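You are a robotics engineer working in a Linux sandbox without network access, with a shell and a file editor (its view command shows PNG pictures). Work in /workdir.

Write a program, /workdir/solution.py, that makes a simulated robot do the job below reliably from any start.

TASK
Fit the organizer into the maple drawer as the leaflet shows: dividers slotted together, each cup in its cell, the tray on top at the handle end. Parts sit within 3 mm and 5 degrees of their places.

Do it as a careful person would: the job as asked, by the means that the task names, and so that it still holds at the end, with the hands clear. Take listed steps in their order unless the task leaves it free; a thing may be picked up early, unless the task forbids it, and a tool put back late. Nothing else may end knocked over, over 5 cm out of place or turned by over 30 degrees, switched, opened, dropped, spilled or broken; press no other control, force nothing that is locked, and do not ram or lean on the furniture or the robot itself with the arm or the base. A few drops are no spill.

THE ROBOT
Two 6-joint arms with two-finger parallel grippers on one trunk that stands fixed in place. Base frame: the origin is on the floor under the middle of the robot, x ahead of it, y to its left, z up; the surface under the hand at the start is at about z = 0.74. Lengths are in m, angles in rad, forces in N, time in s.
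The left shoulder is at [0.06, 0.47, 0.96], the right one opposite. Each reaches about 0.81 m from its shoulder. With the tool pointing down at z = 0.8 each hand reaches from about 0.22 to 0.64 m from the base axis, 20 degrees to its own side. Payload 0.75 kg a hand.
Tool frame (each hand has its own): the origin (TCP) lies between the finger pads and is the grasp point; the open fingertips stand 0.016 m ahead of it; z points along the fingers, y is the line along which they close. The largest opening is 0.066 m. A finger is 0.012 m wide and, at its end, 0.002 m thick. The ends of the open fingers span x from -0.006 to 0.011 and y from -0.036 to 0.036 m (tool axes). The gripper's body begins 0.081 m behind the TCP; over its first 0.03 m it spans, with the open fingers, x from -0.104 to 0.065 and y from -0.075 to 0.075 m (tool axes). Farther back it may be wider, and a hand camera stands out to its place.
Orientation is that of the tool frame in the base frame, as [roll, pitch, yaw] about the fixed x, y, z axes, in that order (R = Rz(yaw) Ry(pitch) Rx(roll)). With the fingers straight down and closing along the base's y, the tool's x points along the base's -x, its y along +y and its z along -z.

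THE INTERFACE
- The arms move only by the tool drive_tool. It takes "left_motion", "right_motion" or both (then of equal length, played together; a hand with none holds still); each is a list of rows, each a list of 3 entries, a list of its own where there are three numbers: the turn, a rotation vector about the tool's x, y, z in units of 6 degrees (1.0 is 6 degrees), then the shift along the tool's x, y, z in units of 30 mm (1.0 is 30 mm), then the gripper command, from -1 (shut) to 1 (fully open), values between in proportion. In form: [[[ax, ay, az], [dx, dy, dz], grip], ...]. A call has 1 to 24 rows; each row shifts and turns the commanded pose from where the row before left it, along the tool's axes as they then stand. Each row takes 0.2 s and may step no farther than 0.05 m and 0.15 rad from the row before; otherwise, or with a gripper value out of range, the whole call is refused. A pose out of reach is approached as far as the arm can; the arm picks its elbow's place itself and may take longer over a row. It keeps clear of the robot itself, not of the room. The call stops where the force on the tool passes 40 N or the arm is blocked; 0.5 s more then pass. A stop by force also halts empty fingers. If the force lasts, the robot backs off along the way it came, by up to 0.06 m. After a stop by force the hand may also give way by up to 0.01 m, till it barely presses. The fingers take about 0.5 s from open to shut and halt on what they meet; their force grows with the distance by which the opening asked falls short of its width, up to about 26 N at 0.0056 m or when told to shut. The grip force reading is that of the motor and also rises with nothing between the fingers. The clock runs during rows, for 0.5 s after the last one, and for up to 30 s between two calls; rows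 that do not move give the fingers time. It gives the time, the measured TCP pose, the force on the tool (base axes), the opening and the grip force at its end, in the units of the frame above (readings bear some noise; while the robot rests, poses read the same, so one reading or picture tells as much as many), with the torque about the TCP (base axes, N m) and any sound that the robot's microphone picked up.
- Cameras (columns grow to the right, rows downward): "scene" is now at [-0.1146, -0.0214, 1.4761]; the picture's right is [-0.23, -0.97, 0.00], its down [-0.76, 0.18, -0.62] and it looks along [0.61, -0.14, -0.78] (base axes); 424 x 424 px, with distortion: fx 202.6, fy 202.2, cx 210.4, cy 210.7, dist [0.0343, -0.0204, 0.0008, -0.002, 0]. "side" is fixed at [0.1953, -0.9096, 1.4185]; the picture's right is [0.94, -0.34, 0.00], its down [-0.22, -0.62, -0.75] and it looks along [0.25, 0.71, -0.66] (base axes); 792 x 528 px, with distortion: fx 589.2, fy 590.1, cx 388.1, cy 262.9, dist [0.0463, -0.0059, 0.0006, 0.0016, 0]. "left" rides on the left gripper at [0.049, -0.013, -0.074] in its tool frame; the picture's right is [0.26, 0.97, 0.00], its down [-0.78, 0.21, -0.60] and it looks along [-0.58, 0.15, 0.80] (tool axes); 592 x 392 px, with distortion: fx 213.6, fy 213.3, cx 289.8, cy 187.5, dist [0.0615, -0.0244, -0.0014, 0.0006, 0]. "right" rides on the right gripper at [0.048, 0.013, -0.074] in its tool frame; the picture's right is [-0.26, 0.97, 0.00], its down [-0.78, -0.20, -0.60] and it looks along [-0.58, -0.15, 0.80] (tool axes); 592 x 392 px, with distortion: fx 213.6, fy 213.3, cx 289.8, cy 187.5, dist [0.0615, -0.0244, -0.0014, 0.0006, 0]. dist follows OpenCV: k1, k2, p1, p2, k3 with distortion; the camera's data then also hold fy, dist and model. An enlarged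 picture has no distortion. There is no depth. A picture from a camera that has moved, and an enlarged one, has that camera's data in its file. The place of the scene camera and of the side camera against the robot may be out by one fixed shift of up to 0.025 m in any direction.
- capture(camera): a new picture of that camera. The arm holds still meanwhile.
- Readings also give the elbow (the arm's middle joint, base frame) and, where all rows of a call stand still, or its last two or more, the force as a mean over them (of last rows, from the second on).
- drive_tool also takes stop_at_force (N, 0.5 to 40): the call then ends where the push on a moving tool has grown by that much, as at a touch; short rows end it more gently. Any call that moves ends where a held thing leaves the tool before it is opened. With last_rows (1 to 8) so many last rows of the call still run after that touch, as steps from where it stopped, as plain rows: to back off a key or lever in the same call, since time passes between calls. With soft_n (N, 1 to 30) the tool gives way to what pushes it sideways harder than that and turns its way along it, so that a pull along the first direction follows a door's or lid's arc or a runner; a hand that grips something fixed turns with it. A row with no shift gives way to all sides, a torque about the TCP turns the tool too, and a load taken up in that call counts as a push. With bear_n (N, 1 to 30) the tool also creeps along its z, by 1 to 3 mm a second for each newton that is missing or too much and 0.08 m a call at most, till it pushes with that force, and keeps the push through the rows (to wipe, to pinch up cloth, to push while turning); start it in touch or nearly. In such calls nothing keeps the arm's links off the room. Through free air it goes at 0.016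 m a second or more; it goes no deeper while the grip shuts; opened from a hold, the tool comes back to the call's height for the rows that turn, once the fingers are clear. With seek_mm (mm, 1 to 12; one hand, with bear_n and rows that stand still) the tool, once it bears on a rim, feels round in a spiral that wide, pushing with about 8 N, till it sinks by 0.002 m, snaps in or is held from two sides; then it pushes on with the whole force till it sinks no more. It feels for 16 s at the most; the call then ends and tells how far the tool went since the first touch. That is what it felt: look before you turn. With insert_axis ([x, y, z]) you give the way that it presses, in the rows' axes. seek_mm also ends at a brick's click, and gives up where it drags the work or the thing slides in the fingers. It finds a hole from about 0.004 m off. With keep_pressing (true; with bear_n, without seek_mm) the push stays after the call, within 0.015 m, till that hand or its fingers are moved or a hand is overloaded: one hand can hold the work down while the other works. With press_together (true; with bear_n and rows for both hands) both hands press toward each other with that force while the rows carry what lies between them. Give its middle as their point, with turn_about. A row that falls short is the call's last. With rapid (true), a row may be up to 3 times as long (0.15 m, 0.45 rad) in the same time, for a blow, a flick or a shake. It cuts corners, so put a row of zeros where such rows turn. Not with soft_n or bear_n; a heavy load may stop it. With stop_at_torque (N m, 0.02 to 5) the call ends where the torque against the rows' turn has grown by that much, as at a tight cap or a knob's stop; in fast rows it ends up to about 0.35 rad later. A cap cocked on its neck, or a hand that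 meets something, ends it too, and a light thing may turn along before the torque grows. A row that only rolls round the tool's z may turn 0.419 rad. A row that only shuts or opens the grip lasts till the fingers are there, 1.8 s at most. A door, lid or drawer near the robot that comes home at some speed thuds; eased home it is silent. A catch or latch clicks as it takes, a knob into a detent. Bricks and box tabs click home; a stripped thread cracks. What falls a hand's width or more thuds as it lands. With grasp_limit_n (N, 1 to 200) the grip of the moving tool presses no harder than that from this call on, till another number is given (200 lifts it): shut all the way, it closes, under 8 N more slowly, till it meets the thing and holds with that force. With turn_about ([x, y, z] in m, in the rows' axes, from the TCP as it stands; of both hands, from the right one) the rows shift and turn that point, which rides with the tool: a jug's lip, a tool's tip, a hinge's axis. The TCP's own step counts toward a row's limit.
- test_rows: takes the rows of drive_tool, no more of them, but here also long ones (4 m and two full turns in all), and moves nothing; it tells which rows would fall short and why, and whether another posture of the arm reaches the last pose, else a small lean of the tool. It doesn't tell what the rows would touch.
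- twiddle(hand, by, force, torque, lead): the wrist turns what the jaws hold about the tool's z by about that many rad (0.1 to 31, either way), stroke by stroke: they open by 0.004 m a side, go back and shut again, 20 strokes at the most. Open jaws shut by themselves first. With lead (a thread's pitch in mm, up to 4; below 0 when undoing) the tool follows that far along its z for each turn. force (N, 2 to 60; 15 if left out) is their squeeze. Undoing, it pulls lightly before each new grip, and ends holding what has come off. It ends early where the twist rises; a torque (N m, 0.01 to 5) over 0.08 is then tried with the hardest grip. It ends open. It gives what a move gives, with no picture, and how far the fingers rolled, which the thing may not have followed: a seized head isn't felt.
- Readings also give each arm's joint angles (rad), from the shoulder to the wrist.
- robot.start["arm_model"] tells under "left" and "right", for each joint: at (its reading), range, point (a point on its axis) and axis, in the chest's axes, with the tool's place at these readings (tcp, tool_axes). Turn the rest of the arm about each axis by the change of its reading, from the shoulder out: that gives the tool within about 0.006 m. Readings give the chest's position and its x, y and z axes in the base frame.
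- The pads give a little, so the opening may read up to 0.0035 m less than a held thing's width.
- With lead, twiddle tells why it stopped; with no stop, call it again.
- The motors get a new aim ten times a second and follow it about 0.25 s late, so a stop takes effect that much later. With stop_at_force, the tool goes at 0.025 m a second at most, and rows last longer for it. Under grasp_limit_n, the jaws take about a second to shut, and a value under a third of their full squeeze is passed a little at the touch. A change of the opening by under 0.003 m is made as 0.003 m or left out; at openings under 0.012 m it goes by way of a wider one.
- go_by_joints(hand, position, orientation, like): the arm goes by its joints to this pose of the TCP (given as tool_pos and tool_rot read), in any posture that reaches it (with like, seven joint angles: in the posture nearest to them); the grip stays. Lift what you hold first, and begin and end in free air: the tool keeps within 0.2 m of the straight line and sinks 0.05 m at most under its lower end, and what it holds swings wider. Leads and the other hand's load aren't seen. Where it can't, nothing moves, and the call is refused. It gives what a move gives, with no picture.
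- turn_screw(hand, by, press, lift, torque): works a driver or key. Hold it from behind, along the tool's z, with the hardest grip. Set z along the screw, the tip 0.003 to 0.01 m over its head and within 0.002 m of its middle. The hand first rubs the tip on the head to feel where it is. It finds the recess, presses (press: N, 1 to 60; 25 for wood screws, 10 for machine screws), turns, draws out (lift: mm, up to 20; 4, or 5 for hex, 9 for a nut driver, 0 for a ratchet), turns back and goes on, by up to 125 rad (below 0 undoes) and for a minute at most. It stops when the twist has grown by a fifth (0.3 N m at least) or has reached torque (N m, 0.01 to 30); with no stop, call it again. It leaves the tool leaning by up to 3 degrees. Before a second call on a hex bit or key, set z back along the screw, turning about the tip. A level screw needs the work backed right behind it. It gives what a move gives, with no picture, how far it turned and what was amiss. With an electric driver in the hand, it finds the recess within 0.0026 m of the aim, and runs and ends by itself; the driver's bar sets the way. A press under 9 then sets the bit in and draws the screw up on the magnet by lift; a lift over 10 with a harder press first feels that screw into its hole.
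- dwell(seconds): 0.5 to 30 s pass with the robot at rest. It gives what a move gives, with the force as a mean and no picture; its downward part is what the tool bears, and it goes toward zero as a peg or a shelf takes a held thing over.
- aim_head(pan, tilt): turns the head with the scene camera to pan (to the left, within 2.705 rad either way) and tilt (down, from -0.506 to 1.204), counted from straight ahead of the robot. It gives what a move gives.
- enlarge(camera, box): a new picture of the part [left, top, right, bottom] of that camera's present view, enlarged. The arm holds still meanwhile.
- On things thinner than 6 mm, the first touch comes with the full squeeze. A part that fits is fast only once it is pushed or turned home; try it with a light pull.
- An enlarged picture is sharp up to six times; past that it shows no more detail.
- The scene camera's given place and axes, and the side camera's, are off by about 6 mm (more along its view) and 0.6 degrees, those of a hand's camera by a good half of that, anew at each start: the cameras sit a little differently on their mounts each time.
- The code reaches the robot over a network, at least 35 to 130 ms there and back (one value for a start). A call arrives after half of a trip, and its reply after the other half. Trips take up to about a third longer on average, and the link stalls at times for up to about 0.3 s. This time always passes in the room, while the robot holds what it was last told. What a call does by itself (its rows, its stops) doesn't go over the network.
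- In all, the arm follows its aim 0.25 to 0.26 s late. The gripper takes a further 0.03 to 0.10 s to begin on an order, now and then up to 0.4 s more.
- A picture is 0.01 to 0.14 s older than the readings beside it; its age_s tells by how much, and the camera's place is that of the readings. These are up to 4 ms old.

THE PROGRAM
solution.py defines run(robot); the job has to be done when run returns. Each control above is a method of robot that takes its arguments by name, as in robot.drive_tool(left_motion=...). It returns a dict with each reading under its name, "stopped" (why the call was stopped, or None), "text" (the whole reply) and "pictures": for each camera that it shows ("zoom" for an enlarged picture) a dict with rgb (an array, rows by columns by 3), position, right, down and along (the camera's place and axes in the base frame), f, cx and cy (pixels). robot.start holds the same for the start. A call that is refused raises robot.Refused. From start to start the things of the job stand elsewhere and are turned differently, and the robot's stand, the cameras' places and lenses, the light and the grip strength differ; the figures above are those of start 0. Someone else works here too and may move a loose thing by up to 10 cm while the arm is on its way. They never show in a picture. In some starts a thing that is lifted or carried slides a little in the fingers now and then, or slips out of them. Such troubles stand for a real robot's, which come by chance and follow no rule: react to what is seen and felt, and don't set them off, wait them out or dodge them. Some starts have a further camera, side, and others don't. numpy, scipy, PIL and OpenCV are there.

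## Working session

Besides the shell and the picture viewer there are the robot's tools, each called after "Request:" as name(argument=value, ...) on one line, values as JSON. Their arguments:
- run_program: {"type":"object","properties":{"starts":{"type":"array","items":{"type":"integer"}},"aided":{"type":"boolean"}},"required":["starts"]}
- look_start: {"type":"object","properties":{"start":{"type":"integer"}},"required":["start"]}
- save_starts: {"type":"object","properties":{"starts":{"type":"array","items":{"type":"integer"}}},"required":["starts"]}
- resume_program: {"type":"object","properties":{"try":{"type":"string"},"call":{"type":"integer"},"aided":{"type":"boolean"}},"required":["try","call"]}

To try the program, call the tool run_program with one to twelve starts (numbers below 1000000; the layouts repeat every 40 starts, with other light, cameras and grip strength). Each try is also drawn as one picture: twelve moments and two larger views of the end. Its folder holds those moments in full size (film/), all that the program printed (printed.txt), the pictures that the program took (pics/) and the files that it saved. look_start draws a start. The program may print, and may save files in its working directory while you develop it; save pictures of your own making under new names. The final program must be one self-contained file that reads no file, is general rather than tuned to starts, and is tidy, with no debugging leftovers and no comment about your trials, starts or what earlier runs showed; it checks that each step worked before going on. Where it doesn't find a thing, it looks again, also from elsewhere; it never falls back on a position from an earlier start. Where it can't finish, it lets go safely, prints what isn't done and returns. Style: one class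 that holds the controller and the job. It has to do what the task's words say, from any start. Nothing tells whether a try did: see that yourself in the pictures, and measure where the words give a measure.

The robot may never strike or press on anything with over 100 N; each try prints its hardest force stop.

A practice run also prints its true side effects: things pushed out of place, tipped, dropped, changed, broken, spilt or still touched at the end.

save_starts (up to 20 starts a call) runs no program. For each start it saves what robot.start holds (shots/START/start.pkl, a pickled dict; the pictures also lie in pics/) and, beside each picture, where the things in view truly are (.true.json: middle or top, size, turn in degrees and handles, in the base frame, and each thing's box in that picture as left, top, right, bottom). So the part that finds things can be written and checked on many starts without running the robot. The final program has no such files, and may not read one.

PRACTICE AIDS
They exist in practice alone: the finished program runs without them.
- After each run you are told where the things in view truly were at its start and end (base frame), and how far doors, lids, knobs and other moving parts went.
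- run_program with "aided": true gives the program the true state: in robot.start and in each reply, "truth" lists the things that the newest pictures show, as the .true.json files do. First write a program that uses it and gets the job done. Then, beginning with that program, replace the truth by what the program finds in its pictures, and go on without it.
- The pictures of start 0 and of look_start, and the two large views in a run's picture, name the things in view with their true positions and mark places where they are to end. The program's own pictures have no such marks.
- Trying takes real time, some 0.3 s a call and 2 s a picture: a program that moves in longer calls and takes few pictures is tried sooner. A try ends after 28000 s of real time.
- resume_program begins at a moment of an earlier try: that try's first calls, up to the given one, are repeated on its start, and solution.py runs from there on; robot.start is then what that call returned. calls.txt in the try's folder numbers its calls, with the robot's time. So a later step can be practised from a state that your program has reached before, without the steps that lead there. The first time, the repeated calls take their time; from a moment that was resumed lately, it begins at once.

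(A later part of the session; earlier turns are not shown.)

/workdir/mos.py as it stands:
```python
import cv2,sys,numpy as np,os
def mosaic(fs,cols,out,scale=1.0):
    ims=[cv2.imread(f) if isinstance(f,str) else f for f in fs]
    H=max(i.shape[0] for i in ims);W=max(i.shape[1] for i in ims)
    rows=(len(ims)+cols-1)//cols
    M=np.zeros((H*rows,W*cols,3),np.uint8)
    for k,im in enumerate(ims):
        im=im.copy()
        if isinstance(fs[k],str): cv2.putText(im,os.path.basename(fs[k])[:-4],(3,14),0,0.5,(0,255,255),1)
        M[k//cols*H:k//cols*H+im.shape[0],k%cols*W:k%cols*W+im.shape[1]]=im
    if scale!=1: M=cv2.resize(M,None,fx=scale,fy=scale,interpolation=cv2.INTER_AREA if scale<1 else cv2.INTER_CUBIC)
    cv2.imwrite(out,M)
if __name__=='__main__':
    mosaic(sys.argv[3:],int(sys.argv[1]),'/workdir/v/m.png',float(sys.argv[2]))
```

```bash
cd /workdir && cut -c1-230 runs/017_start47/dev.txt | grep -v ' mv \|travel\|jaws' | awk '/INSTALL \[.second long/{p=1} p' | head -70
```

```text
[175] INSTALL ['second long divider'] t=336.2
[180]   look 2.4s S rack:0.89/263 sld:0.64/98 fcd:0.96/85 scd:0.96/85 | L rack:0.86/241 sld:0.93/86 fcd:0.72/69 scd:0.70/66 | R rack:0.81/32 sld:0.97/73 fcd:0.88/69 scd:0.94/71 = 0.85 [810, 810] inn [ 0.  0. -0. -0.  0.  0.]   vs 
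[180] PLAN second long divider 5.5s cost 6.6 left tip [40.  0. 17.] z [-0.09  0.   -1.  ] w 6 > tip [-20.   0.  17.] z [ 0.57  0.   -0.82] w 6 at [0.47 0.   0.92]
[180] GRASP ['second long divider', 'left'] t=346.9
[185]   look 1.8s S rack:0.85/265 sld:0.67/97 fcd:0.96/85 scd:0.98/85 | L rack:0.74/70 sld:0.80/56 fcd:0.98/54 scd:0.94/50 | R rack:0.92/26 sld:0.81/70 fcd:0.90/68 scd:0.94/66 = 0.81 [639, 639] inn [ 0.1 -0.  -0.  -0.  -0.  -0. ] 
[190]   look 1.6s S rack:0.82/266 sld:0.64/84 fcd:0.95/85 scd:0.99/85 | L rack:0.71/66 sld:0.68/77 fcd:0.97/37 scd:0.69/54 | R rack:0.83/29 sld:0.97/70 fcd:0.90/68 scd:0.94/66 = 0.77 [621, 623] inn [-0.  0.  0.  0.  0.  0.]   vs t
[196]   look 1.6s S rack:0.84/261 sld:0.61/69 fcd:0.94/85 scd:0.98/85 | L rack:0.68/63 sld:0.70/91 fcd:1.00/2 scd:0.87/54 | R rack:0.79/28 sld:0.96/68 fcd:0.90/68 scd:0.94/66 = 0.75 [574, 575] inn [-0.1  0.  -0.   0.   0.   0. ]  
[199] PLAN second long divider 1.2s cost 6.7 left tip [42. -0. 17.] z [-0.08  0.   -1.  ] w 0 > tip [-20.   0.  17.] z [ 0.64  0.   -0.77] w 6 at [0.31 0.15 0.92]
[199] HAND_OVER ['second long divider'] t=378.4
[203]   look 0.7s S sld:0.74/101 | L sld:0.57/110 | R sld:0.96/103 = 0.75 [141, 144] inn [-1.4  0.4  0.3  0.5 -0.1 -0.1]   vs truth [-1  0  0] tilt 9
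[203] GRASP ['second long divider', 'right'] t=384.4
[209]   look 0.7s S sld:0.66/77 | L sld:0.54/111 | R sld:0.88/120 = 0.69 [125, 124] inn [ 0.9  0.1 -0.5 -0.1 -0.1  0. ]   vs truth [0 1 0] tilt 9
[213]   look 0.8s S sld:0.58/65 | L sld:0.58/109 | R sld:0.75/123 = 0.63 [116, 105] inn [ 0.2 -0.1 -0.4 -0.1 -0.1  0. ]   vs truth [0 1 0] tilt 9
[217]   look 0.9s S sld:0.53/55 | L sld:0.60/111 | R sld:0.65/85 = 0.58 [98, 69] inn [ 0.   0.1  0.8  0.1  0.1 -0. ]   vs truth [ 0  1 -1] tilt 9
[222] PLAN second long divider 0.0s cost 0.2 right tip [-20.  -0.  16.] z [ 0.64  0.   -0.77] w 0 z 0.008
[222] PUT ['second long divider'] t=409.5
[227]   look 2.3s S sld:0.66/50 D:0.61/320 | L sld:0.81/47 D:0.68/350 | R sld:0.71/34 D:0.82/226 = 0.71 [82, 84] inn [-5.2 -0.3 -0.8  0.1  0.3 -0.6]  rel [ -7.5  -0.  117.9  -0.3   0.2  -0.3] sd [0.8 0.2 0.3 0.3 0.2 0.1]  vs truth
[227] ENTER ['second long divider'] t=417.0
[236]   look 2.4s S sld:0.88/69 D:0.66/324 | L sld:0.78/54 D:0.63/319 | R sld:0.86/22 D:0.72/178 = 0.82 [57, 99] inn [ 3.9  0.  -1.9  0.1  6.2  0.1]  rel [ 5.1 -1.7 47.8  0.   6.   0.1] sd [0.3 0.2 0.2 0.3 0.1 0.1]  vs truth [-1  
[240]   look 1.0s S sld:0.93/45 D:0.62/321 | L sld:0.80/45 D:0.64/352 | R sld:0.74/23 D:0.63/91 = 0.83 [82, 88] inn [-1.2  0.2 -0.  -0.1 -0.1  0.2]  rel [ -0.1  -1.3 116.9  -0.1   0.2   0.3] sd [0.3 0.2 0.3 0.3 0.1 0.1]  vs truth 
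[240] ENTER ['second long divider'] t=432.7
[248]   look 2.3s S sld:0.85/67 D:0.66/331 | L sld:0.73/52 D:0.59/321 | R sld:0.74/19 D:0.72/112 = 0.77 [0, 94] inn [-7.1 -0.  -4.8  0.  18.  -0.2]  rel [-8.6 -2.4 46.6  0.1 17.9 -0. ] sd [0.2 0.3 0.4 0.3 0.3 0.2]  vs truth [-1  2
[252]   look 1.5s S sld:0.86/42 D:0.63/320 | L sld:0.77/44 D:0.71/351 | R sld:0.85/20 D:0.95/57 = 0.81 [77, 83] inn [ 0.4  0.4 -0.4 -0.2 -0.8  0.6]  rel [ -3.6  -1.2 115.6  -0.2  -0.    0. ] sd [0.4 0.2 0.2 0.2 0.1 0.1]  vs truth 
[252] ENTER ['second long divider'] t=446.2
[262]   look 2.0s S sld:0.89/61 D:0.69/320 | L sld:0.80/50 D:0.62/311 | R sld:0.71/21 D:0.51/123 = 0.81 [92, 89] inn [-0.5  0.2 -0.8  0.3  1.8  0.1]  rel [ 6.2 -2.  59.3  0.3  1.3  0.2] sd [0.4 0.2 0.2 0.2 0.1 0.1]  vs truth [-1  
[266]   look 1.2s S sld:0.61/64 D:0.63/317 | L sld:0.73/44 D:0.64/352 | R sld:0.71/17 D:0.92/60 = 0.66 [76, 76] inn [ 0.6  0.1  0.1 -0.2 -0.3  0. ]  rel [ -1.4  -0.8 114.6  -0.3   0.4   0. ] sd [0.4 0.2 0.2 0.2 0.1 0.1]  vs truth 
[266] ENTER ['second long divider'] t=463.2
[270] REPLY drive_tool stopped in row 4 (right hand): the force on the tool passed its limit at 41 N (the readings are from after the stop); the commanded pose is now the measured one | []
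[270] PRINT second long divider: stopped in row 4 (right hand): the force on the tool passed its limit at 41 N (the readings are from after the stop); the commanded pose is now the measured one
[270] INSTALL ['second long divider'] t=470.8
[271] PLAN second long divider 0.9s cost 6.4 right tip [-20.  -0.  18.] z [ 0.9  -0.   -0.43] w 0 > tip [30.  0. 17.] z [-0.42  0.   -0.91] w 6 at [0.3  0.08 0.95]
[271] HAND_OVER ['second long divider'] t=472.4
[275]   look 1.2s S sld:0.71/85 | L sld:0.66/143 | R sld:0.65/20 = 0.67 [121, 111] inn [ 0.5  0.1 -0.4  0.5  0.7  0. ]   vs truth [ 0  2 -1] tilt 18
[275] GRASP ['second long divider', 'left'] t=477.7
[281]   look 0.9s S sld:0.72/81 | L sld:0.44/132 | R sld:0.92/13 = 0.61 [62, 48] inn [ 0.3 -0.1 -0.4  0.1  0.1 -0.1]   vs truth [ 0  2 -1] tilt 18
[286]   look 0.8s S sld:0.17/59 | L sld:0.47/122 | R sld:0.00/22 = 0.26 [43, 49] inn [-1.4  0.7  6.6  0.2  2.3  0.3]   vs truth [-1  4  6] tilt 18
[286]   look 5.3s S sld:0.49/57 | L sld:0.49/99 | R sld:0.23/13 = 0.45 [48, 46, 0, 0, 0, 32, 31, 0, 0, 0, 54, 26, 0, 0, 0] inn [19.1  1.6 -4.2  1.9 -3.5  0. ]   vs truth [ 4 19 -5] tilt 18
[286] PRINT second long divider: it isn't seen in the hand
[290] INSTALL ['second long divider'] t=506.5
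[290] PLAN second long divider 1.3s cost 6.4 right tip [-20.  -1.  11.] z [ 0.93 -0.01 -0.38] w 0 > tip [30.  0. 17.] z [-0.42  0.   -0.91] w 6 at [0.35 0.1  0.96]
[290] HAND_OVER ['second long divider'] t=506.5
[294]   look 1.1s S sld:0.80/89 | L sld:0.90/160 | R sld:0.67/12 = 0.81 [157, 155] inn [ 1.3 -0.7 -6.3  0.1 -1.9 -0.3]   vs truth [ 0  2 -1] tilt 21
[294] GRASP ['second long divider', 'left'] t=510.4
[300]   look 0.6s S sld:0.77/90 | L sld:0.56/116 | R sld:0.73/15 = 0.66 [113, 43] inn [-1.4  0.2  0.2 -0.1 -0.3 -0. ]   vs truth [-1  1  0] tilt 21
[304]   look 0.8s S sld:0.43/76 | L sld:0.58/114 | R sld:0.67/15 = 0.52 [52, 47] inn [ 0.9  0.1  1.3  0.1 -1.2  0.1]   vs truth [0 2 1] tilt 21
[308]   look 0.8s S sld:0.62/52 | L sld:0.59/115 | R sld:0.80/15 = 0.62 [86, 87] inn [-1.2  0.1 -1.  -0.   1.4 -0.2]   vs truth [-1  1  1] tilt 21
[314] PLAN second long divider 0.0s cost 0.1 left tip [30. -0. 18.] z [-0.4   0.   -0.91] w 0 z 0.008
[314] PUT ['second long divider'] t=537.2
[318]   look 2.3s S sld:0.62/88 D:0.51/322 | L sld:0.64/115 D:0.85/222 | R sld:0.72/50 D:0.68/289 = 0.65 [114, 85] inn [ 0.2  0.6 -2.6 -0.  -0.4  0. ]  rel [  2.1   0.6 113.4   0.1  -0.5   0.1] sd [0.3 0.2 0.2 0.2 0.1 0.1]  vs tru
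[318] ENTER ['second long divider'] t=541.2
[328]   look 2.6s S sld:0.93/90 D:0.86/287 | L sld:0.66/105 D:0.88/245 | R sld:0.78/67 D:0.61/311 = 0.78 [120, 46] inn [-2.   0.3  4.3  0.1  6.8 -0.5]  rel [-10.4  -1.2  48.2  -0.2   6.4  -0.7] sd [0.2 0.2 0.2 0.2 0.1 0.1]  vs tru
[332]   look 1.1s S sld:0.65/91 D:0.86/328 | L sld:0.69/106 D:0.93/224 | R sld:0.60/70 D:0.54/289 = 0.64 [120, 120] inn [-0.  -0.2  0.  -0.  -0.2  0.1]  rel [  1.7   1.3 115.6   0.2  -0.3   0.2] sd [0.2 0.2 0.2 0.2 0.1 0.1]  vs tr
[332] ENTER ['second long divider'] t=559.3
[340]   look 2.3s S sld:0.91/87 D:0.88/284 | L sld:0.60/108 D:0.84/220 | R sld:0.83/71 D:0.62/305 = 0.77 [129, 131] inn [-0.2 -0.1  0.4 -0.1  0.6  0. ]  rel [-0.3  1.9 47.3 -0.1  0.8 -0.2] sd [0.2 0.2 0.2 0.2 0.1 0.1]  vs truth [0
[350]   look 1.7s S sld:0.72/87 D:0.87/299 | L sld:0.62/104 D:0.60/199 | R sld:0.87/62 D:0.59/308 = 0.73 [116, 112] inn [ 0.6 -0.  -0.3 -0.  -0.1  0. ]  rel [ 0.3  0.2 29.6 -0.3  0.3 -0.2] sd [0.2 0.2 0.2 0.2 0.1 0.1]  vs truth [-
[354]   look 2.3s S sld:0.90/83 D:0.88/303 | L sld:0.57/105 D:0.61/194 | R sld:0.83/63 D:0.62/311 = 0.76 [118, 118] inn [-0.5  0.1  0.3  0.1 -0.4 -0.2]  rel [-0.3  0.3 20.9  0.1 -0.3  0. ] sd [0.2 0.2 0.2 0.2 0.1 0.1]  vs truth [0
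[358]   look 2.4s S sld:0.91/79 D:0.88/305 | L sld:0.58/102 D:0.55/194 | R sld:0.82/55 D:0.65/295 = 0.76 [109, 43] inn [ 0.8 -0.1 -0.2 -0.  -0.1  0.1]  rel [ 0.4  1.  10.6  0.1 -0.2 -0.1] sd [0.2 0.2 0.2 0.2 0.1 0.1]  vs truth [0 
[362]   look 1.7s S sld:0.94/66 D:0.88/313 | L sld:0.42/93 D:0.58/170 | R sld:0.77/43 D:0.63/293 = 0.70 [67, 37] inn [-1.2  0.4  0.2  0.3  0.9 -0.4]  rel [-0.9  1.3  0.2  0.5  0.7 -0.6] sd [0.5 0.3 0.3 0.3 0.3 0.2]  vs truth [0 1 
[362] LET_GO ['second long divider', 'drawer'] t=592.2
[367] INSPECT ['second long divider'] t=606.7
[370]   look 3.2s S sld:0.97/78 D:0.93/413 | L sld:0.93/40 D:0.96/348 | R sld:0.84/55 D:0.59/334 = 0.90 [118, 131, 57] inn [ 1.2 -0.6 -1.1 -0.1 -0.8  0.6]  rel [ 0.3  0.7 -0.9  0.3 -0.  -0. ] sd [0.3 0.3 0.2 0.4 0.1 0.1]  vs truth
[370] INSTALL ['first cross divider'] t=606.7
[374]   look 1.4s S rack:0.90/322 fcd:0.93/86 scd:0.94/89 | L rack:0.85/280 fcd:0.89/76 scd:0.69/67 | R rack:0.08/76 fcd:0.07/73 scd:0.09/65 = 0.60 [597, 594] inn [0.2 0.2 0.  0.  0.  0. ]   vs truth [-1  1  0] tilt 0
[374] PLAN first cross divider 1.5s cost 0.5 left tip [ 0.  0. 17.] z [ 0.34  0.   -0.94] w 6 z 0.008
[374] GRASP ['first cross divider', 'left'] t=614.0
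[379]   look 1.5s S rack:0.76/243 fcd:0.73/62 scd:0.63/51 | L rack:0.73/228 fcd:0.79/114 scd:0.75/119 | R rack:0.05/76 fcd:0.04/73 scd:0.08/65 = 0.51 [401, 398] inn [ 0.1  0.  -0.   0.   0.  -0. ]   vs truth [-1  1  0] tilt 0
[383]   look 1.5s S rack:0.78/230 fcd:0.70/53 scd:0.68/34 | L rack:0.67/165 fcd:0.74/121 scd:0.73/131 | R rack:0.01/74 fcd:0.03/66 scd:0.05/57 = 0.48 [334, 334] inn [-0.  0.  0.  0.  0.  0.]   vs truth [-1  1  0] tilt 0
[387]   look 1.3s S rack:0.81/215 fcd:0.68/40 scd:0.72/36 | L rack:0.73/93 fcd:0.68/130 scd:0.71/132 | R rack:0.01/70 fcd:0.00/60 scd:0.06/48 = 0.51 [309, 309] inn [ 0.  -0.1  0.   0.   0.  -0. ]   vs truth [-1  1  0] tilt 0
[389] PLAN first cross divider 0.0s cost 0.2 left tip [ 1. -0. 17.] z [ 0.35  0.   -0.94] w 0 z 0.008
[389] PUT ['first cross divider'] t=634.3
```

```bash
cd /workdir && cut -c1-300 runs/017_start47/dev.txt | grep -v ' mv \|travel\|jaws' | awk '/PUT \[.first cross/{p=1} p' | head -12; grep '^\[2[2-7][0-9]\]' runs/017_start47/dev.txt | grep ' mv ' | cut -c1-120 | head -40; python mos.py 1 0.8 runs/017_start47/fit{379,394}.jpg runs/017_start47/fit{236,248}.jpg
```

```text
[389] PUT ['first cross divider'] t=634.3
[393]   look 1.6s S fcd:0.61/23 D:0.89/376 | L fcd:0.49/71 D:0.91/256 | R fcd:0.15/62 D:0.59/335 = 0.37 [40, 39] inn [-1.5  0.   0.9 -0.5  0.4 -0.2]  rel [ -1.8   1.4 116.   -0.4   0.8  -0.5] sd [0.8 0.2 0.9 0.3 0.8 0.2]  vs truth [-1  1  2] tilt 1
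[393]   look 20.4s S fcd:0.52/27 D:0.91/373 | L fcd:0.52/66 D:0.94/259 | R fcd:0.18/62 D:0.59/337 = 0.38 [39, 0, 15, 0, 0, 0, 14, 9, 0, 4, 25, 26, 13, 9, 0] inn [-0.1 -0.   0.7  0.2 -0.3 -0. ]  rel [ -2.    1.5 116.6  -0.3   0.4  -0.6] sd [0.9 0.2 1.  0.3 0.9 0.2]  vs truth [-1  1  3] tilt 1
[393] ENTER ['first cross divider'] t=637.9
[401]   look 2.6s S fcd:0.45/22 D:0.90/308 | L fcd:0.39/72 D:0.74/211 | R fcd:0.66/58 D:0.64/301 = 0.50 [0, 45] inn [ 8.4 -1.7 -8.5 -3.3 -1.3 -1.7]  rel [ 8.8 -1.1 40.5 -3.2 -1.2 -1.8] sd [0.3 0.3 0.2 0.5 0.2 0.2]  vs truth [ 8  4 -7] tilt 1
[411]   look 2.4s S fcd:0.45/20 D:0.90/301 | L fcd:0.06/64 D:0.61/182 | R fcd:0.10/50 D:0.62/293 = 0.14 [0, 0] inn [-0.1 -0.2  0.   0.  -0.   0. ]  rel [-4.5 -1.3 27.8 -0.   0.2 -1.2] sd [1.9 0.5 1.5 0.7 1.8 0.4]  vs truth [ 7  5 -7] tilt 18
[411]   look 18.2s S fcd:0.40/15 D:0.91/302 | L fcd:0.44/48 D:0.66/178 | R fcd:0.65/31 D:0.63/290 = 0.49 [0, 0, 24, 0, 3, 0, 0, 15, 0, 0, 0, 0, 6, 8, 4] inn [-5.1 -0.6  0.2 -0.3 16.1  0.8]  rel [-8.7 -1.7 27.8 -0.2 16.4 -0.4] sd [0.9 1.  0.5 0.9 0.3 0.3]  vs truth [ 8  5 -8] tilt 18
[411] PRINT first cross divider: it isn't seen in the hand
[411] INSTALL ['first cross divider'] t=678.5
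[412] PLAN first cross divider 0.0s cost 1.1 left tip [-6.  0. 25.] z [ 0.33  0.07 -0.94] w 0 z 0.008
[412] PUT ['first cross divider'] t=701.8
[416]   look 2.4s S fcd:0.28/25 D:0.92/367 | L fcd:0.15/67 D:0.71/250 | R fcd:0.23/64 D:0.56/334 = 0.21 [0, 0] inn [-0. -0.  0.  0.  0.  0.]  rel [ -3.3  -2.3 116.6   0.3  -0.3  -0.5] sd [2.6 0.6 2.2 0.7 2.5 0.5]  vs truth [ 7  3 -7] tilt 18
[220]     mv l n6 d60.0 err [-1.7  0.  -0.3] q [3 0 1 0 4 3] w 0.0263
[221]     mv l n12 d152.9 err [-1.3 -0.2 -0.3] q [ 2 -3  3  2  0  4] w 0.0263
[223]     mv l n12 d1.3 err [ 1.   1.7 -2.3] q [  0   1   1 -12  -6  -1] w 0.0659
[224]     mv r n13 d278.0 err [ 0.3 -1.2  1.1] q [-2 -3  1 -1  3 -8] w 0.005
[228]     mv r n4 d40.7 err [ 1.5 -0.1 -0.6] q [ 0  2 -2 -2 -5  2] w 0.005
[229]     mv r n2 d1.8 err [-0.5  0.2  0.1] q [ 0  1 -1  2  3  0] w 0.005
[230]     mv r n3 d19.1 err [-0.7  1.7  2.2] q [ 1 -2 -1  8  2 -3] w 0.005
[231]     mv r n3 d10.1 err [-5.7  7.7  2. ] q [15  0 -5  5  3 -6] w 0.005
[232]     mv r n3 d15.2 err [0.3 2.6 1.5] q [ 4 -2  1  5 -9 -5] w 0.005
[233]     mv r n2 d1.9 err [ 1.8 -0.2  0.9] q [-1  0 -4 -2 -2  2] w 0.005
[237]     mv r n6 d66.7 err [0.5 0.4 0.3] q [ 0  3 -6 -1  3 -1] w 0.005
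[241]     mv r n4 d38.7 err [ 0.5 -0.5 -0.6] q [-2  0  4  4 -4 -9] w 0.005
[242]     mv r n3 d18.4 err [1.2 0.  1.5] q [-1  1 -6 -1  3  0] w 0.005
[243]     mv r n2 d7.9 err [-1.   2.   1.3] q [ 4  0 -4  0  3  1] w 0.005
[244]     mv r n3 d11.8 err [2.1 1.7 3. ] q [  0   3 -14   4   6   4] w 0.005
[245]     mv r n2 d4.3 err [ 2.9 -0.6  3. ] q [ -5   1 -10   3   7   5] w 0.005
[249]     mv r n6 d62.0 err [ 0.3  0.5 -0.4] q [ 2 -1  0 -4 -6  0] w 0.005
[253]     mv r n4 d38.0 err [1.2 1.6 2.1] q [ 2 -1 -6 -1 -4  2] w 0.005
[254]     mv r n2 d3.0 err [-1.7 -0.4 -2.7] q [ 1 -1 10  1 -5  0] w 0.005
[255]     mv r n2 d3.2 err [-0.6 -0.3 -0.6] q [ 0  1 -1 -5  3  5] w 0.005
[256]     mv r n3 d18.4 err [1.6 0.8 5.9] q [ 0 -9 -3  1  1  6] w 0.005
[257]     mv r n3 d10.3 err [-2.7  7.5  6.4] q [13 -5 -8  7  2 -5] w 0.005
[258]     mv r n4 d18.0 err [-1.3  7.1 11.6] q [ 10 -13  -4  19   6   0] w 0.005
[259]     mv r n3 d12.4 err [ 0.3  4.7 10.4] q [  6 -10 -13   4  10  13] w 0.005
[263]     mv r n6 d57.3 err [ 0.3 -0.7 -1.5] q [ 0  1 -2 -9 -2  0] w 0.005
[267]     mv r n4 d36.9 err [ 6.2 -0.8 19.5] q [ -8 -26 -10   9  10  13] w 0.005
[268]     mv r n3 d20.4 err [ 6.7 -0.4 19. ] q [ -7 -24 -12  11   9   5] w 0.005
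[269]     mv r n3 d20.1 err [ 6.7 -0.1 18.6] q [ -7 -24 -10  11   6  -3] w 0.005
[271]     mv r n3 d26.3 err [-0.9 -0.8 -0.9] q [ 0 -3  5 -6 -1 -4] w 0.005
[272]     mv r n17 d257.3 err [-0.1 -0.5 -3.6] q [  3   5  -3 -29   9  12] w 0.005
[278]     mv l n16 d183.3 err [ 0.5  0.3 -2.3] q [-2  6  0  1  1 -7] w 0.0259[ WARN:0@0.032] global loadsave.cpp:275 findDecoder imread_('runs/017_start47/fit394.jpg'): can't open/read file: check file path/integrity
Traceback (most recent call last):
  File "/workdir/mos.py", line 14, in <module>
    mosaic(sys.argv[3:],int(sys.argv[1]),'/workdir/v/m.png',float(sys.argv[2]))
    ~~~~~~^^^^^^^^^^^^^^^^^^^^^^^^^^^^^^^^^^^^^^^^^^^^^^^^^^^^^^^^^^^^^^^^^^^^^
  File "/workdir/mos.py", line 4, in mosaic
    H=max(i.shape[0] for i in ims);W=max(i.shape[1] for i in ims)
  File "/workdir/mos.py", line 4, in <genexpr>
    H=max(i.shape[0] for i in ims);W=max(i.shape[1] for i in ims)
          ^^^^^^^
AttributeError: 'NoneType' object has no attribute 'shape'
```

```bash
cd /workdir && python mos.py 1 0.8 runs/017_start47/fit{393,401}.jpg runs/017_start47/fit{236,262}.jpg
```

```text
(no output)
```

View /workdir/v/m.png

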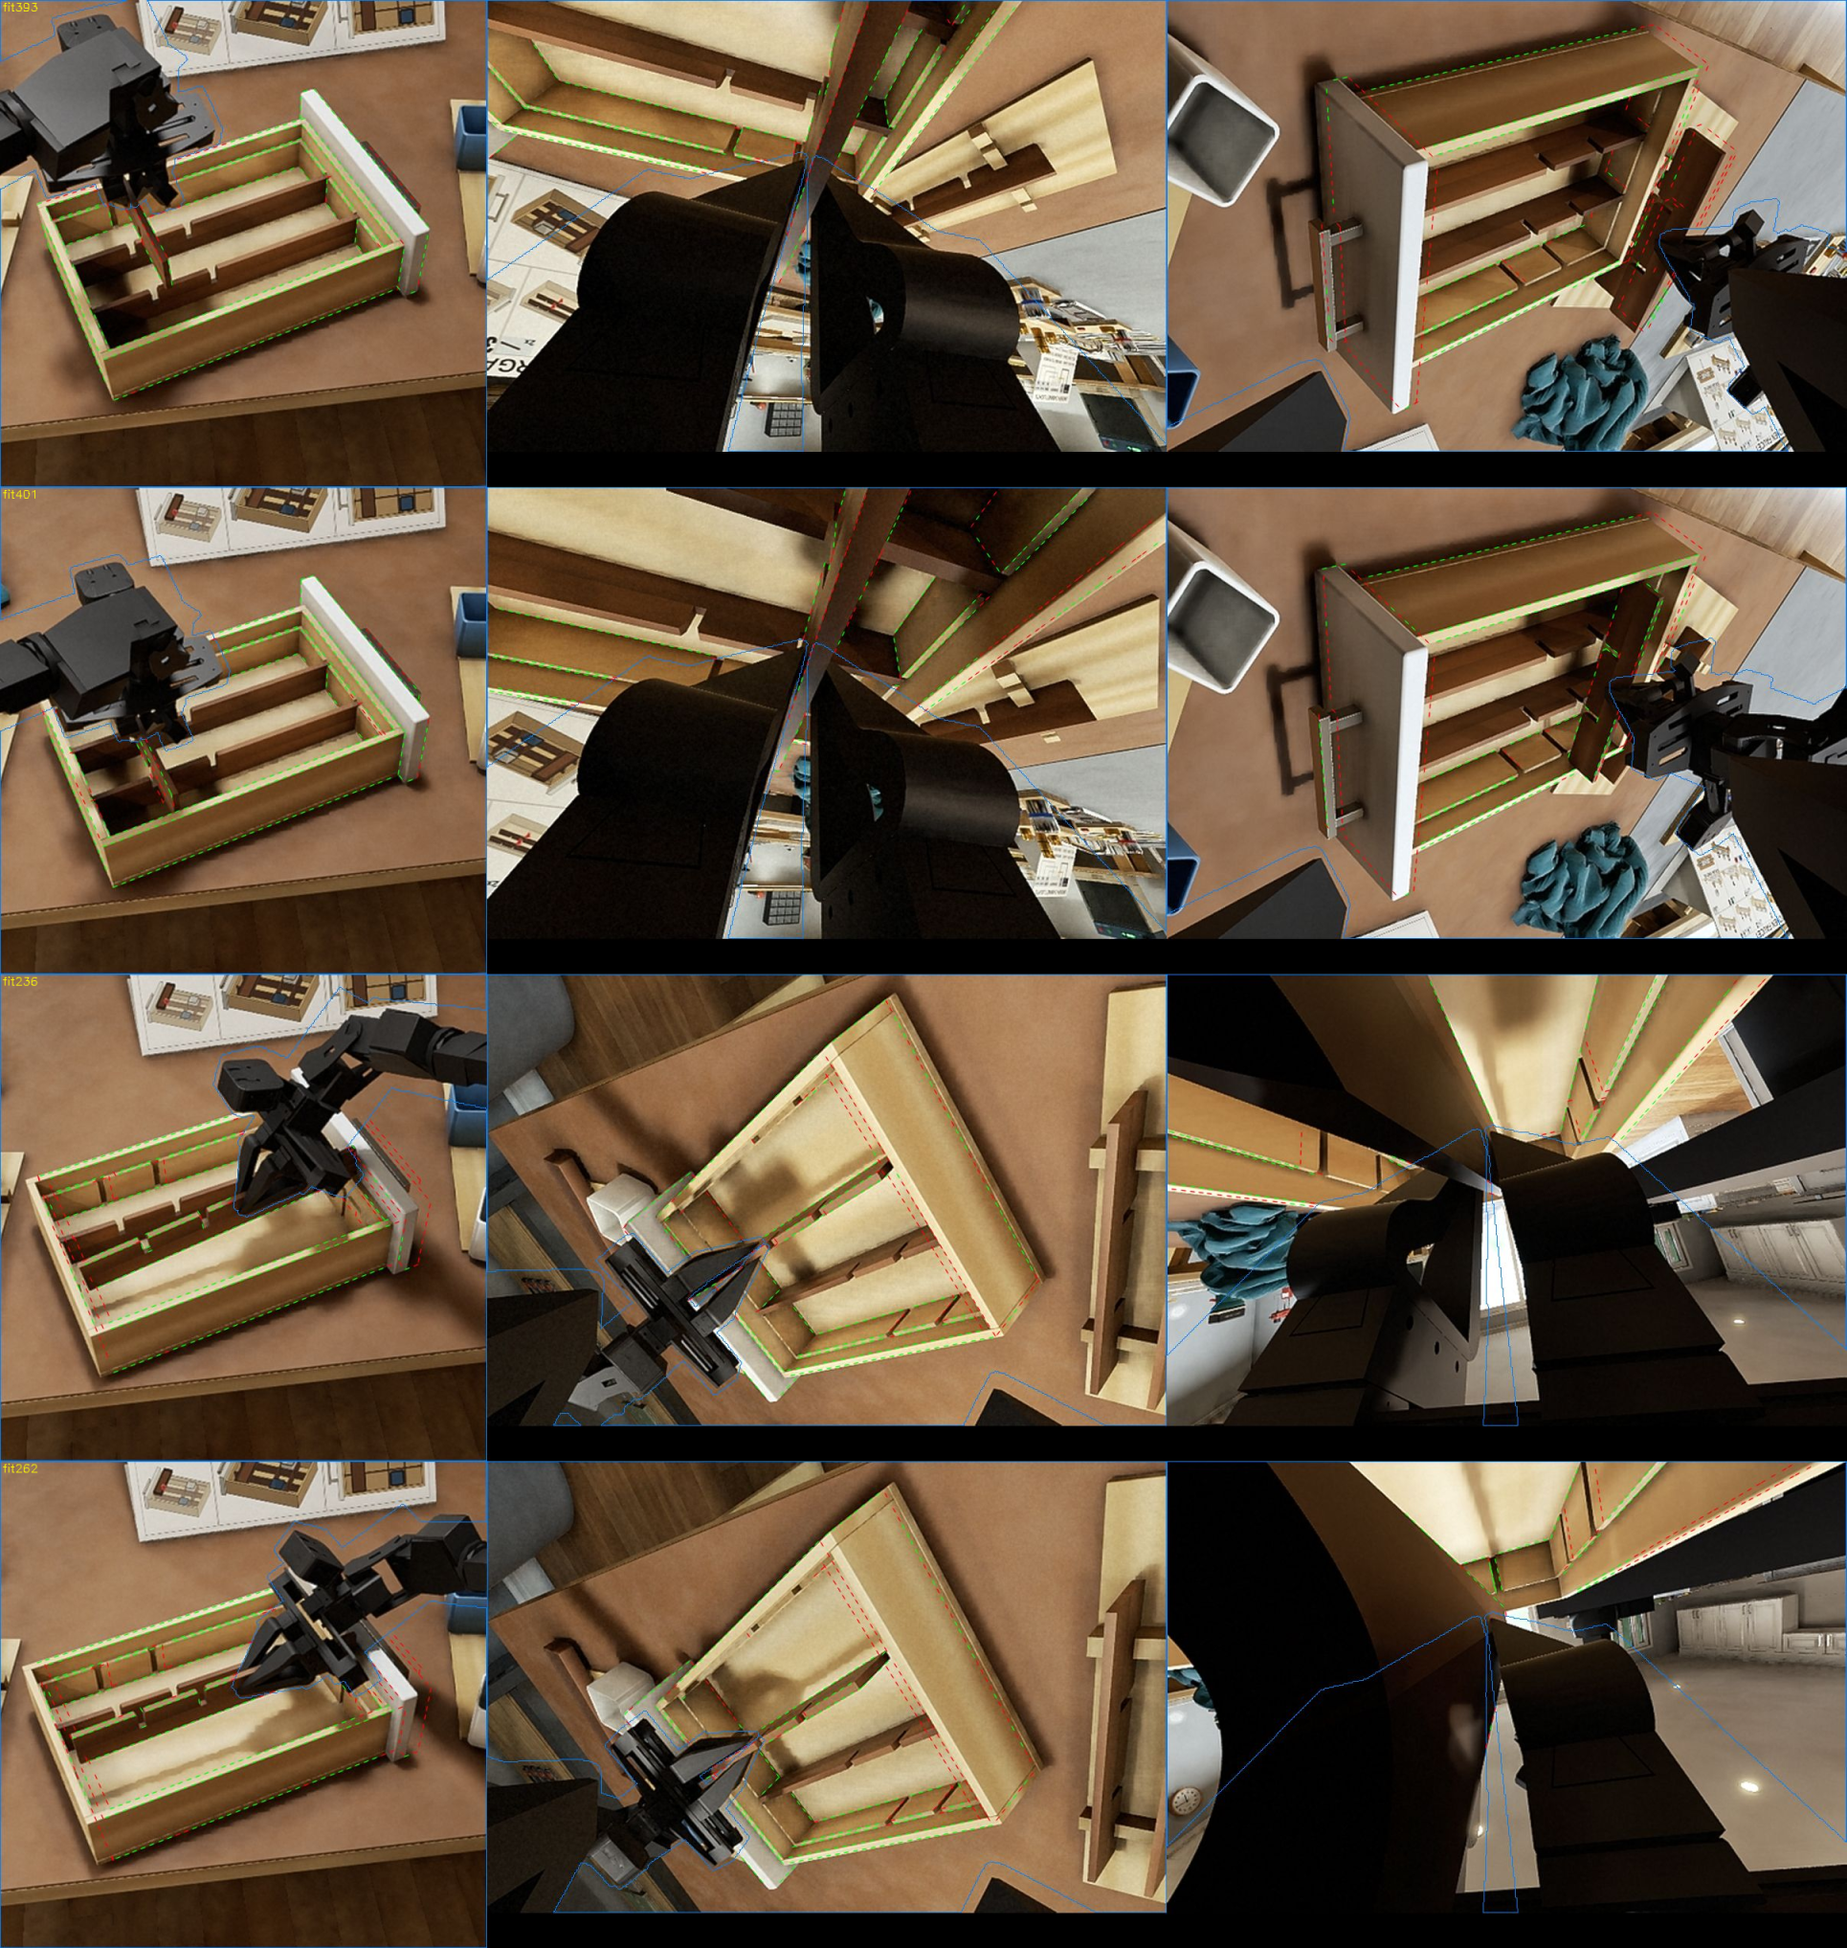

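```bash
cd /workdir && cut -c1-260 runs/017_start47/dev.txt | grep -v 'travel\|jaws' | awk '/PUT \[.first long/{p=1} /INSTALL \[.second long/{p=0} p' | head -50; grep -a slack runs/017_start47/dev.txt | cut -c1-200
```

```text
[135] PUT ['first long divider'] t=257.7
[136]     mv r n4 d1.0 err [ 1.5 -1.3  3.2] q [ -2  -1 -11   0   0   1] w 0.0659
[137]     mv l n14 d217.7 err [ 0.   1.2 -2.2] q [-2  7 -8 -2 11 -5] w 0.005
[140]   look 3.4s S fld:0.80/70 D:0.82/341 | L fld:0.62/113 D:0.93/226 | R fld:0.84/70 D:0.83/353 = 0.74 [132, 132] inn [-0.5  0.4 -1.   0.3  0.3 -0. ]  rel [  1.8   0.7 114.1   0.4  -0.1  -0.5] sd [0.2 0.2 0.2 0.2 0.1 0.1]  vs truth [0 2 0] tilt 0
[140] ENTER ['first long divider'] t=263.4
[141]     mv l n4 d31.6 err [0.8 0.1 1.7] q [-2 -5  6  4 -7 -3] w 0.005
[142]     mv l n2 d1.9 err [ 0.2 -0.2 -0.5] q [-1  0  2  3 -4  0] w 0.005
[143]     mv l n3 d18.5 err [-0.   0.6  0.5] q [-1 -1 -1  0  4 10] w 0.005
[144]     mv l n3 d8.6 err [ 1.   2.7 -1. ] q [-4  2 -3 -3  8  0] w 0.005
[145]     mv l n3 d13.8 err [ 2.4  2.9 -0.7] q [ -7   8 -16  -2  18  -2] w 0.005
[146]     mv l n2 d3.3 err [ 0.6 -0.4 -1.4] q [  0  13 -23  -6  18   7] w 0.005
[149]   look 4.0s S fld:0.91/77 D:0.90/329 | L fld:0.59/117 D:0.67/274 | R fld:0.92/59 D:0.85/317 = 0.79 [124, 61] inn [ 0.2  0.  -0.1  0.  -0.  -0.1]  rel [ 0.4 -0.5 46.8  0.5 -0.1 -0.2] sd [0.2 0.2 0.2 0.2 0.1 0.1]  vs truth [1 2 0] tilt 0
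[150]     mv l n2 d2.3 err [-1.   0.4 -3.2] q [ 2  6 -4 -7  5  3] w 0.005
[151]     mv l n2 d3.3 err [-0.8 -0.5 -0.4] q [ 1  2 -3  0  3  0] w 0.005
[152]     mv l n2 d1.0 err [-0.7 -0.4 -0.2] q [ 1  1 -3 -1  4  0] w 0.005
[153]     mv l n2 d0.9 err [-0.6 -0.4 -0.5] q [ 1  1  0  1  0 -1] w 0.005
[154]     mv l n2 d0.9 err [-1.4  0.4 -0.7] q [ 0 -1  2  1  5 -1] w 0.005
[155]     mv l n2 d1.6 err [-1.3  0.6 -1. ] q [ 1 -1  5 -2  1  4] w 0.005
[156]     mv l n4 d20.0 err [-0.7  0.2 -2.3] q [-1  4  1  6  0 -4] w 0.005
[159]   look 2.8s S fld:0.88/78 D:0.89/331 | L fld:0.60/111 D:0.58/268 | R fld:0.85/60 D:0.87/341 = 0.77 [127, 50] inn [ 0.1 -0.1 -0.4 -0.1  0.4  0.3]  rel [ 1.   0.8 25.5  0.  -0.   0.1] sd [0.2 0.2 0.2 0.2 0.1 0.1]  vs truth [0 3 0] tilt 0
[160]     mv l n2 d5.7 err [-0.4  0.2 -0.9] q [ 0  1  0 -1  1  3] w 0.005
[163]   look 4.3s S fld:0.47/70 D:0.88/336 | L fld:0.55/116 D:0.62/261 | R fld:0.22/58 D:0.86/345 = 0.41 [68, 46] inn [-1.  -0.1  3.1  0.8  1.5  0.3]  rel [ 0.1 -0.1 21.4  1.2  1.1  0.2] sd [0.2 0.2 0.2 0.2 0.1 0.1]  vs truth [0 2 3] tilt 0
[163]   look 26.9s S fld:0.76/70 D:0.89/346 | L fld:0.62/90 D:0.59/266 | R fld:0.84/55 D:0.86/340 = 0.73 [45, 47, 33, 0, 38, 32, 105, 29, 46, 0, 31, 50, 29, 88, 62] inn [-20.3   0.4  -3.5  -0.6  -1.3  -0.2]  rel [-20.4   0.2  18.2   0.6  -0.2   0.1] sd [0.3 0.
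[164]     mv l n5 d21.9 err [-2.4 -9.3  8.1] q [ 14 -11   1   7 -16  11] w 0.005
[167]   look 3.0s S fld:0.75/72 D:0.56/353 | L fld:0.41/109 D:0.51/268 | R fld:0.80/59 D:0.50/353 = 0.64 [62, 59] inn [ 0.4 -0.6 -1.1 -0.6 -0.8  0.2]  rel [-7.3  0.6 18.6 -1.   0.4 -0.3] sd [1.5 0.4 0.3 0.3 0.3 0.2]  vs truth [  6 -18   0] tilt 1
[167] LET_GO ['first long divider', 'drawer'] t=321.3
[169]     mv l n6 d60.0 err [ 0.1 -0.5  2. ] q [ 0 -6  6  4 -8 -2] w 0.0263
[171]     mv l n21 d400.2 err [-0.  -0.9 -0.5] q [  7  -4   5  -5 -12  11] w 0.0263
[172] INSPECT ['first long divider'] t=336.2
[175]   look 4.7s S fld:0.81/63 D:0.59/418 | L fld:0.86/49 D:0.67/443 | R fld:0.79/52 D:0.48/385 = 0.81 [114, 39, 57] inn [  7.7  -0.5 -19.9   1.2  -0.3   0.4]  rel [ 0.2 -0.2 -1.4  0.2  0.1  0. ] sd [0.3 0.3 0.2 0.5 0.1 0.1]  vs truth [  4 -10  -1] tilt 0
[16]   slack [ -4.   1.   3.  -7.  -3. -52.] mount [ 1.9  3.2  0.8 -0.1 -0.4  0. ] trim [[-1.0, 4.0, -2.0, 3.0, -1.0, -1.0], [-1.0, -3.0, -4.0, 1.0, -4.0, -5.0]]
[29]   slack [  3.  -7.  -0.  10.   1. -75.] mount [ 0.6  1.5 -1.1 -0.6 -0.1 -0.1] trim [[-0.0, -3.0, 3.0, -3.0, 1.0, -3.0], [-2.0, -3.0, -3.0, 2.0, -1.0, -0.0]]
```

```bash
cd /workdir && cut -c1-270 runs/017_start54/dev.txt | grep -v ' mv \|travel\|jaws' | awk '/INSTALL \[.blue/{p=1} p' | sed 's/first cross divider/fcd/g' | head -48
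```

```text
[552] INSTALL ['blue cup'] t=865.0
[557]   look 0.8s S bc:0.95/73 | L bc:0.89/100 | R bc:0.89/167 = 0.90 [217, 222] inn [ 0.7  0.  -0.3 -0.  -0.  -0.1]   vs truth [10  2 -3] tilt 0
[557] PLAN blue cup 1.1s cost 10.1 right tip [-26.   8.  44.] z [ 0.    0.64 -0.77] w 3 z 0.030
[557] GRASP ['blue cup', 'right'] t=873.9
[563]   look 0.8s S bc:0.96/73 | L bc:0.88/98 | R bc:0.78/208 = 0.86 [175, 195] inn [-0.8  1.   1.2  0.1 -0.2 -0.1]   vs truth [ 9  3 -2] tilt 0
[567]   look 0.8s S bc:0.90/62 | L bc:0.85/97 | R bc:0.82/195 = 0.84 [182, 180] inn [-0.1 -0.2 -0.  -0.1  0.1 -0. ]   vs truth [ 9  2 -2] tilt 0
[573]   look 1.2s S bc:0.59/39 | L bc:0.56/50 | R bc:0.87/162 = 0.67 [0, 95] inn [-0.  -1.3  5.7 15.8 -0.2 -0.3]   vs truth [ 9  4 -4] tilt 18
[573] PRINT blue cup: it has moved
[577] INSTALL ['blue cup'] t=903.1
[580]   look 0.9s S bc:0.99/74 | L bc:0.97/100 | R bc:0.97/166 = 0.96 [0, 228] inn [ -0.7  -8.9  -3.8 -15.7   0.5   2.6]   vs truth [ 9  2 -2] tilt 0
[580] PLAN blue cup 0.6s cost 10.7 right tip [-26.   8.  44.] z [ 0.    0.64 -0.77] w 3 z 0.030
[580] GRASP ['blue cup', 'right'] t=903.1
[586]   look 0.9s S bc:0.97/75 | L bc:0.92/101 | R bc:0.80/213 = 0.89 [190, 210] inn [-0.4  0.3  0.8 -0.2  0.2 -0. ]   vs truth [ 9  2 -1] tilt 0
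[590]   look 0.7s S bc:0.86/63 | L bc:0.91/98 | R bc:0.77/196 = 0.83 [185, 184] inn [ 0.1  0.  -0.1  0.1 -0.  -0. ]   vs truth [ 9  2 -2] tilt 0
[596]   look 0.9s S bc:0.79/48 | L bc:0.92/73 | R bc:0.71/184 = 0.79 [105, 151] inn [ 0.7 -0.8  1.4  2.5 -0.  -0.1]   vs truth [ 9  2 -1] tilt 3
[600] PLAN blue cup 0.0s cost 2.4 right tip [-26.   8.  45.] z [-0.    0.64 -0.77] w 0 z 0.008
[600] PUT ['blue cup'] t=928.4
[605]   look 3.1s S bc:0.67/18 D:0.86/333 | L bc:0.75/20 D:0.93/434 | R bc:0.79/66 D:0.93/335 = 0.74 [40, 59] inn [ 0.7  1.1  0.2  6.  -0.2 -0.7]  rel [ -3.9  -2.5 108.2   5.2   0.4  -0.4] sd [0.4 0.3 0.2 0.4 0.6 0.4]  vs truth [ 7  4 -3] tilt 6
[614]   look 1.9s S bc:0.67/9 D:0.84/333 | L bc:0.75/16 D:0.95/390 | R bc:0.95/56 D:0.74/276 = 0.85 [54, 52] inn [ 0.3  0.4 -0.   2.8  0.2 -0.2]  rel [-2.4 -1.7 43.2  2.2  0.4  0. ] sd [0.4 0.5 0.2 0.5 0.5 0.3]  vs truth [7 2 1] tilt 5
[623]   look 1.7s S bc:0.80/5 D:0.86/323 | L bc:0.87/15 D:0.92/394 | R bc:0.95/56 D:0.88/197 = 0.89 [50, 43] inn [-0.3  1.5 -0.4  1.6  0.4  0.1]  rel [-1.3  0.9 28.7  1.7  0.3  0.4] sd [0.4 0.7 0.2 0.8 0.5 0.3]  vs truth [6 3 0] tilt 3
[627]   look 1.0s S bc:0.56/9 D:0.86/323 | L bc:1.00/10 D:0.91/400 | R bc:0.93/54 D:0.81/105 = 0.86 [51, 51] inn [-0.2 -0.4  0.2 -0.4  0.1  0. ]  rel [-2.1 -4.1  4.6 -1.   0.9 -0.2] sd [0.5 0.8 0.3 0.8 0.6 0.3]  vs truth [7 3 0] tilt 2
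[633]   look 1.3s S bc:0.80/10 D:0.85/326 | L bc:1.00/9 D:0.92/397 | R bc:0.96/55 D:0.78/103 = 0.92 [55, 52] inn [-0.3  0.2  0.4  0.3  0.3  0.2]  rel [-1.2 -1.3  0.9  0.3  0.5  0.1] sd [0.6 0.8 0.3 0.8 0.6 0.3]  vs truth [7 3 1] tilt 1
[633] LET_GO ['blue cup', 'drawer'] t=967.9
[638] INSPECT ['blue cup'] t=982.9
[641]   look 3.1s S bc:0.88/25 D:0.54/366 | L bc:0.90/21 D:0.69/411 | R bc:0.57/14 D:0.80/272 = 0.79 [58, 57, 14] inn [-1.6 -1.2 -2.1 -0.8  0.2  0.4]  rel [-2.8 -2.4 -1.2 -0.4  0.7  0.5] sd [0.4 0.6 0.3 0.6 0.3 0.5]  vs truth [7 3 0] tilt 0
[641] INSTALL ['blue cup'] t=982.9
[644]   look 3.7s S D:0.88/366 fld:0.92/26 sld:0.88/43 fcd:0.91/23 scd:0.97/68 wc:0.77/22 bc:0.91/22 | L D:0.99/405 fld:0.97/78 sld:0.98/61 fcd:0.86/14 scd:0.93/42 wc:0.84/43 bc:0.42/19 | R D:0.80/274 fld:0.67/46 sld:0.94/71 fcd:0.57/7 scd:0.63/19 wc:0.30/10 bc:0.25/16 
[644] PLAN blue cup 0.8s cost 16.3 right tip [-26.   8.  44.] z [ 0.    0.64 -0.77] w 3 z 0.030
[644] GRASP ['blue cup', 'right'] t=982.9
[649]   look 2.3s S D:0.88/365 fld:0.92/26 sld:0.91/44 fcd:0.90/30 scd:0.95/61 wc:0.77/22 bc:0.55/20 | L D:0.98/414 fld:0.99/79 sld:0.97/64 fcd:0.93/15 scd:0.93/42 wc:0.89/45 bc:0.26/19 | R D:0.89/291 fld:0.90/69 sld:0.79/19 fcd:0.00/0 scd:0.71/7 wc:0.33/3 bc:0.63/30 = 
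[653]   look 2.5s S D:0.89/351 fld:0.92/25 sld:0.93/43 fcd:0.85/33 scd:0.90/68 wc:0.71/21 bc:0.54/13 | L D:0.94/402 fld:0.99/79 sld:0.95/61 fcd:0.93/15 scd:0.85/46 wc:0.83/46 bc:0.30/20 | R D:0.84/249 fld:0.90/77 sld:0.75/20 fcd:0.00/0 scd:0.45/11 wc:1.00/1 bc:0.42/33 =
[657]   look 2.7s S D:0.88/330 fld:0.92/26 sld:0.93/43 fcd:0.84/32 scd:0.86/58 wc:0.76/21 bc:0.80/10 | L D:0.95/395 fld:0.96/79 sld:0.97/64 fcd:0.80/15 scd:0.85/39 wc:0.89/44 bc:0.36/14 | R D:0.67/153 fld:0.93/61 sld:1.00/1 fcd:0.00/0 scd:0.67/9 wc:0.46/13 bc:0.50/30 = 
[659] PLAN blue cup 0.0s cost 2.0 right tip [-26.  10.  46.] z [-0.    0.64 -0.76] w 0 z 0.008
[659] PUT ['blue cup'] t=1013.7
[663]   look 1.2s S bc:0.90/21 D:0.85/330 | L bc:0.71/21 D:0.96/431 | R bc:0.67/89 D:0.85/185 = 0.72 [71, 72] inn [-0.1  3.3 -0.7  1.7  0.6 -0.7]  rel [ -0.8   1.  116.4   1.1   0.9  -0.5] sd [0.2 0.2 0.2 0.2 0.3 0.3]  vs truth [7 3 0] tilt 2
[673]   look 1.0s S bc:0.47/19 D:0.88/336 | L bc:0.64/22 D:0.96/390 | R bc:0.73/81 D:0.84/198 = 0.64 [54, 60] inn [-1.9  0.3 -2.4  1.   1.5  0.2]  rel [-4.6 -0.8 42.8  0.3  2.2  0.5] sd [0.2 0.3 0.2 0.3 0.3 0.4]  vs truth [7 3 0] tilt 2
[680]   look 0.9s S bc:0.67/6 D:0.85/343 | L bc:0.92/13 D:0.96/389 | R bc:0.66/76 D:0.80/210 = 0.69 [51, 48] inn [ 0.1  0.4  0.3  0.6 -0.2  0.1]  rel [ 1.4  0.7 30.   0.4 -0.5  0.2] sd [0.2 0.3 0.2 0.3 0.3 0.4]  vs truth [6 3 0] tilt 1
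[684]   look 1.2s S bc:0.78/9 D:0.88/328 | L bc:0.93/15 D:0.93/384 | R bc:0.69/48 D:0.81/219 = 0.73 [48, 48] inn [ 0.4 -0.8 -0.6 -1.  -0.4 -0. ]  rel [-0.6 -1.1  6.9 -0.5 -0.6 -0.4] sd [0.3 0.4 0.1 0.3 0.3 0.4]  vs truth [ 7  2 -1] tilt 1
[693]   look 1.2s S bc:0.71/7 D:0.87/328 | L bc:0.91/11 D:0.94/393 | R bc:0.70/53 D:0.79/202 = 0.71 [41, 39] inn [-0.1  1.1  0.6  1.2  0.1  0.3]  rel [ 0.5  2.4  2.4  1.4 -0.1  0.1] sd [0.4 0.5 0.3 0.5 0.4 0.4]  vs truth [6 3 0] tilt 1
[693] LET_GO ['blue cup', 'drawer'] t=1048.3
[697] INSPECT ['blue cup'] t=1060.3
[700]   look 1.5s S bc:0.88/25 D:0.90/373 | L bc:1.00/22 D:0.98/412 | R bc:0.79/14 D:0.88/302 = 0.87 [59, 66, 33] inn [-0.5  0.5 -3.3 -1.7  0.1 -0.2]  rel [-0.1  3.  -0.9 -0.2 -0.  -0.1] sd [0.4 0.6 0.3 0.6 0.3 0.5]  vs truth [ 6  3 -1] tilt 0
[700] INSTALL ['fcd'] t=1060.3
[700] PRESS ['fcd'] t=1060.3
[700] PRINT fcd: no way to press it down
[700] INSTALL ['fcd'] t=1060.3
[700] PRESS ['fcd'] t=1060.3
[700] PRINT fcd: no way to press it down
```

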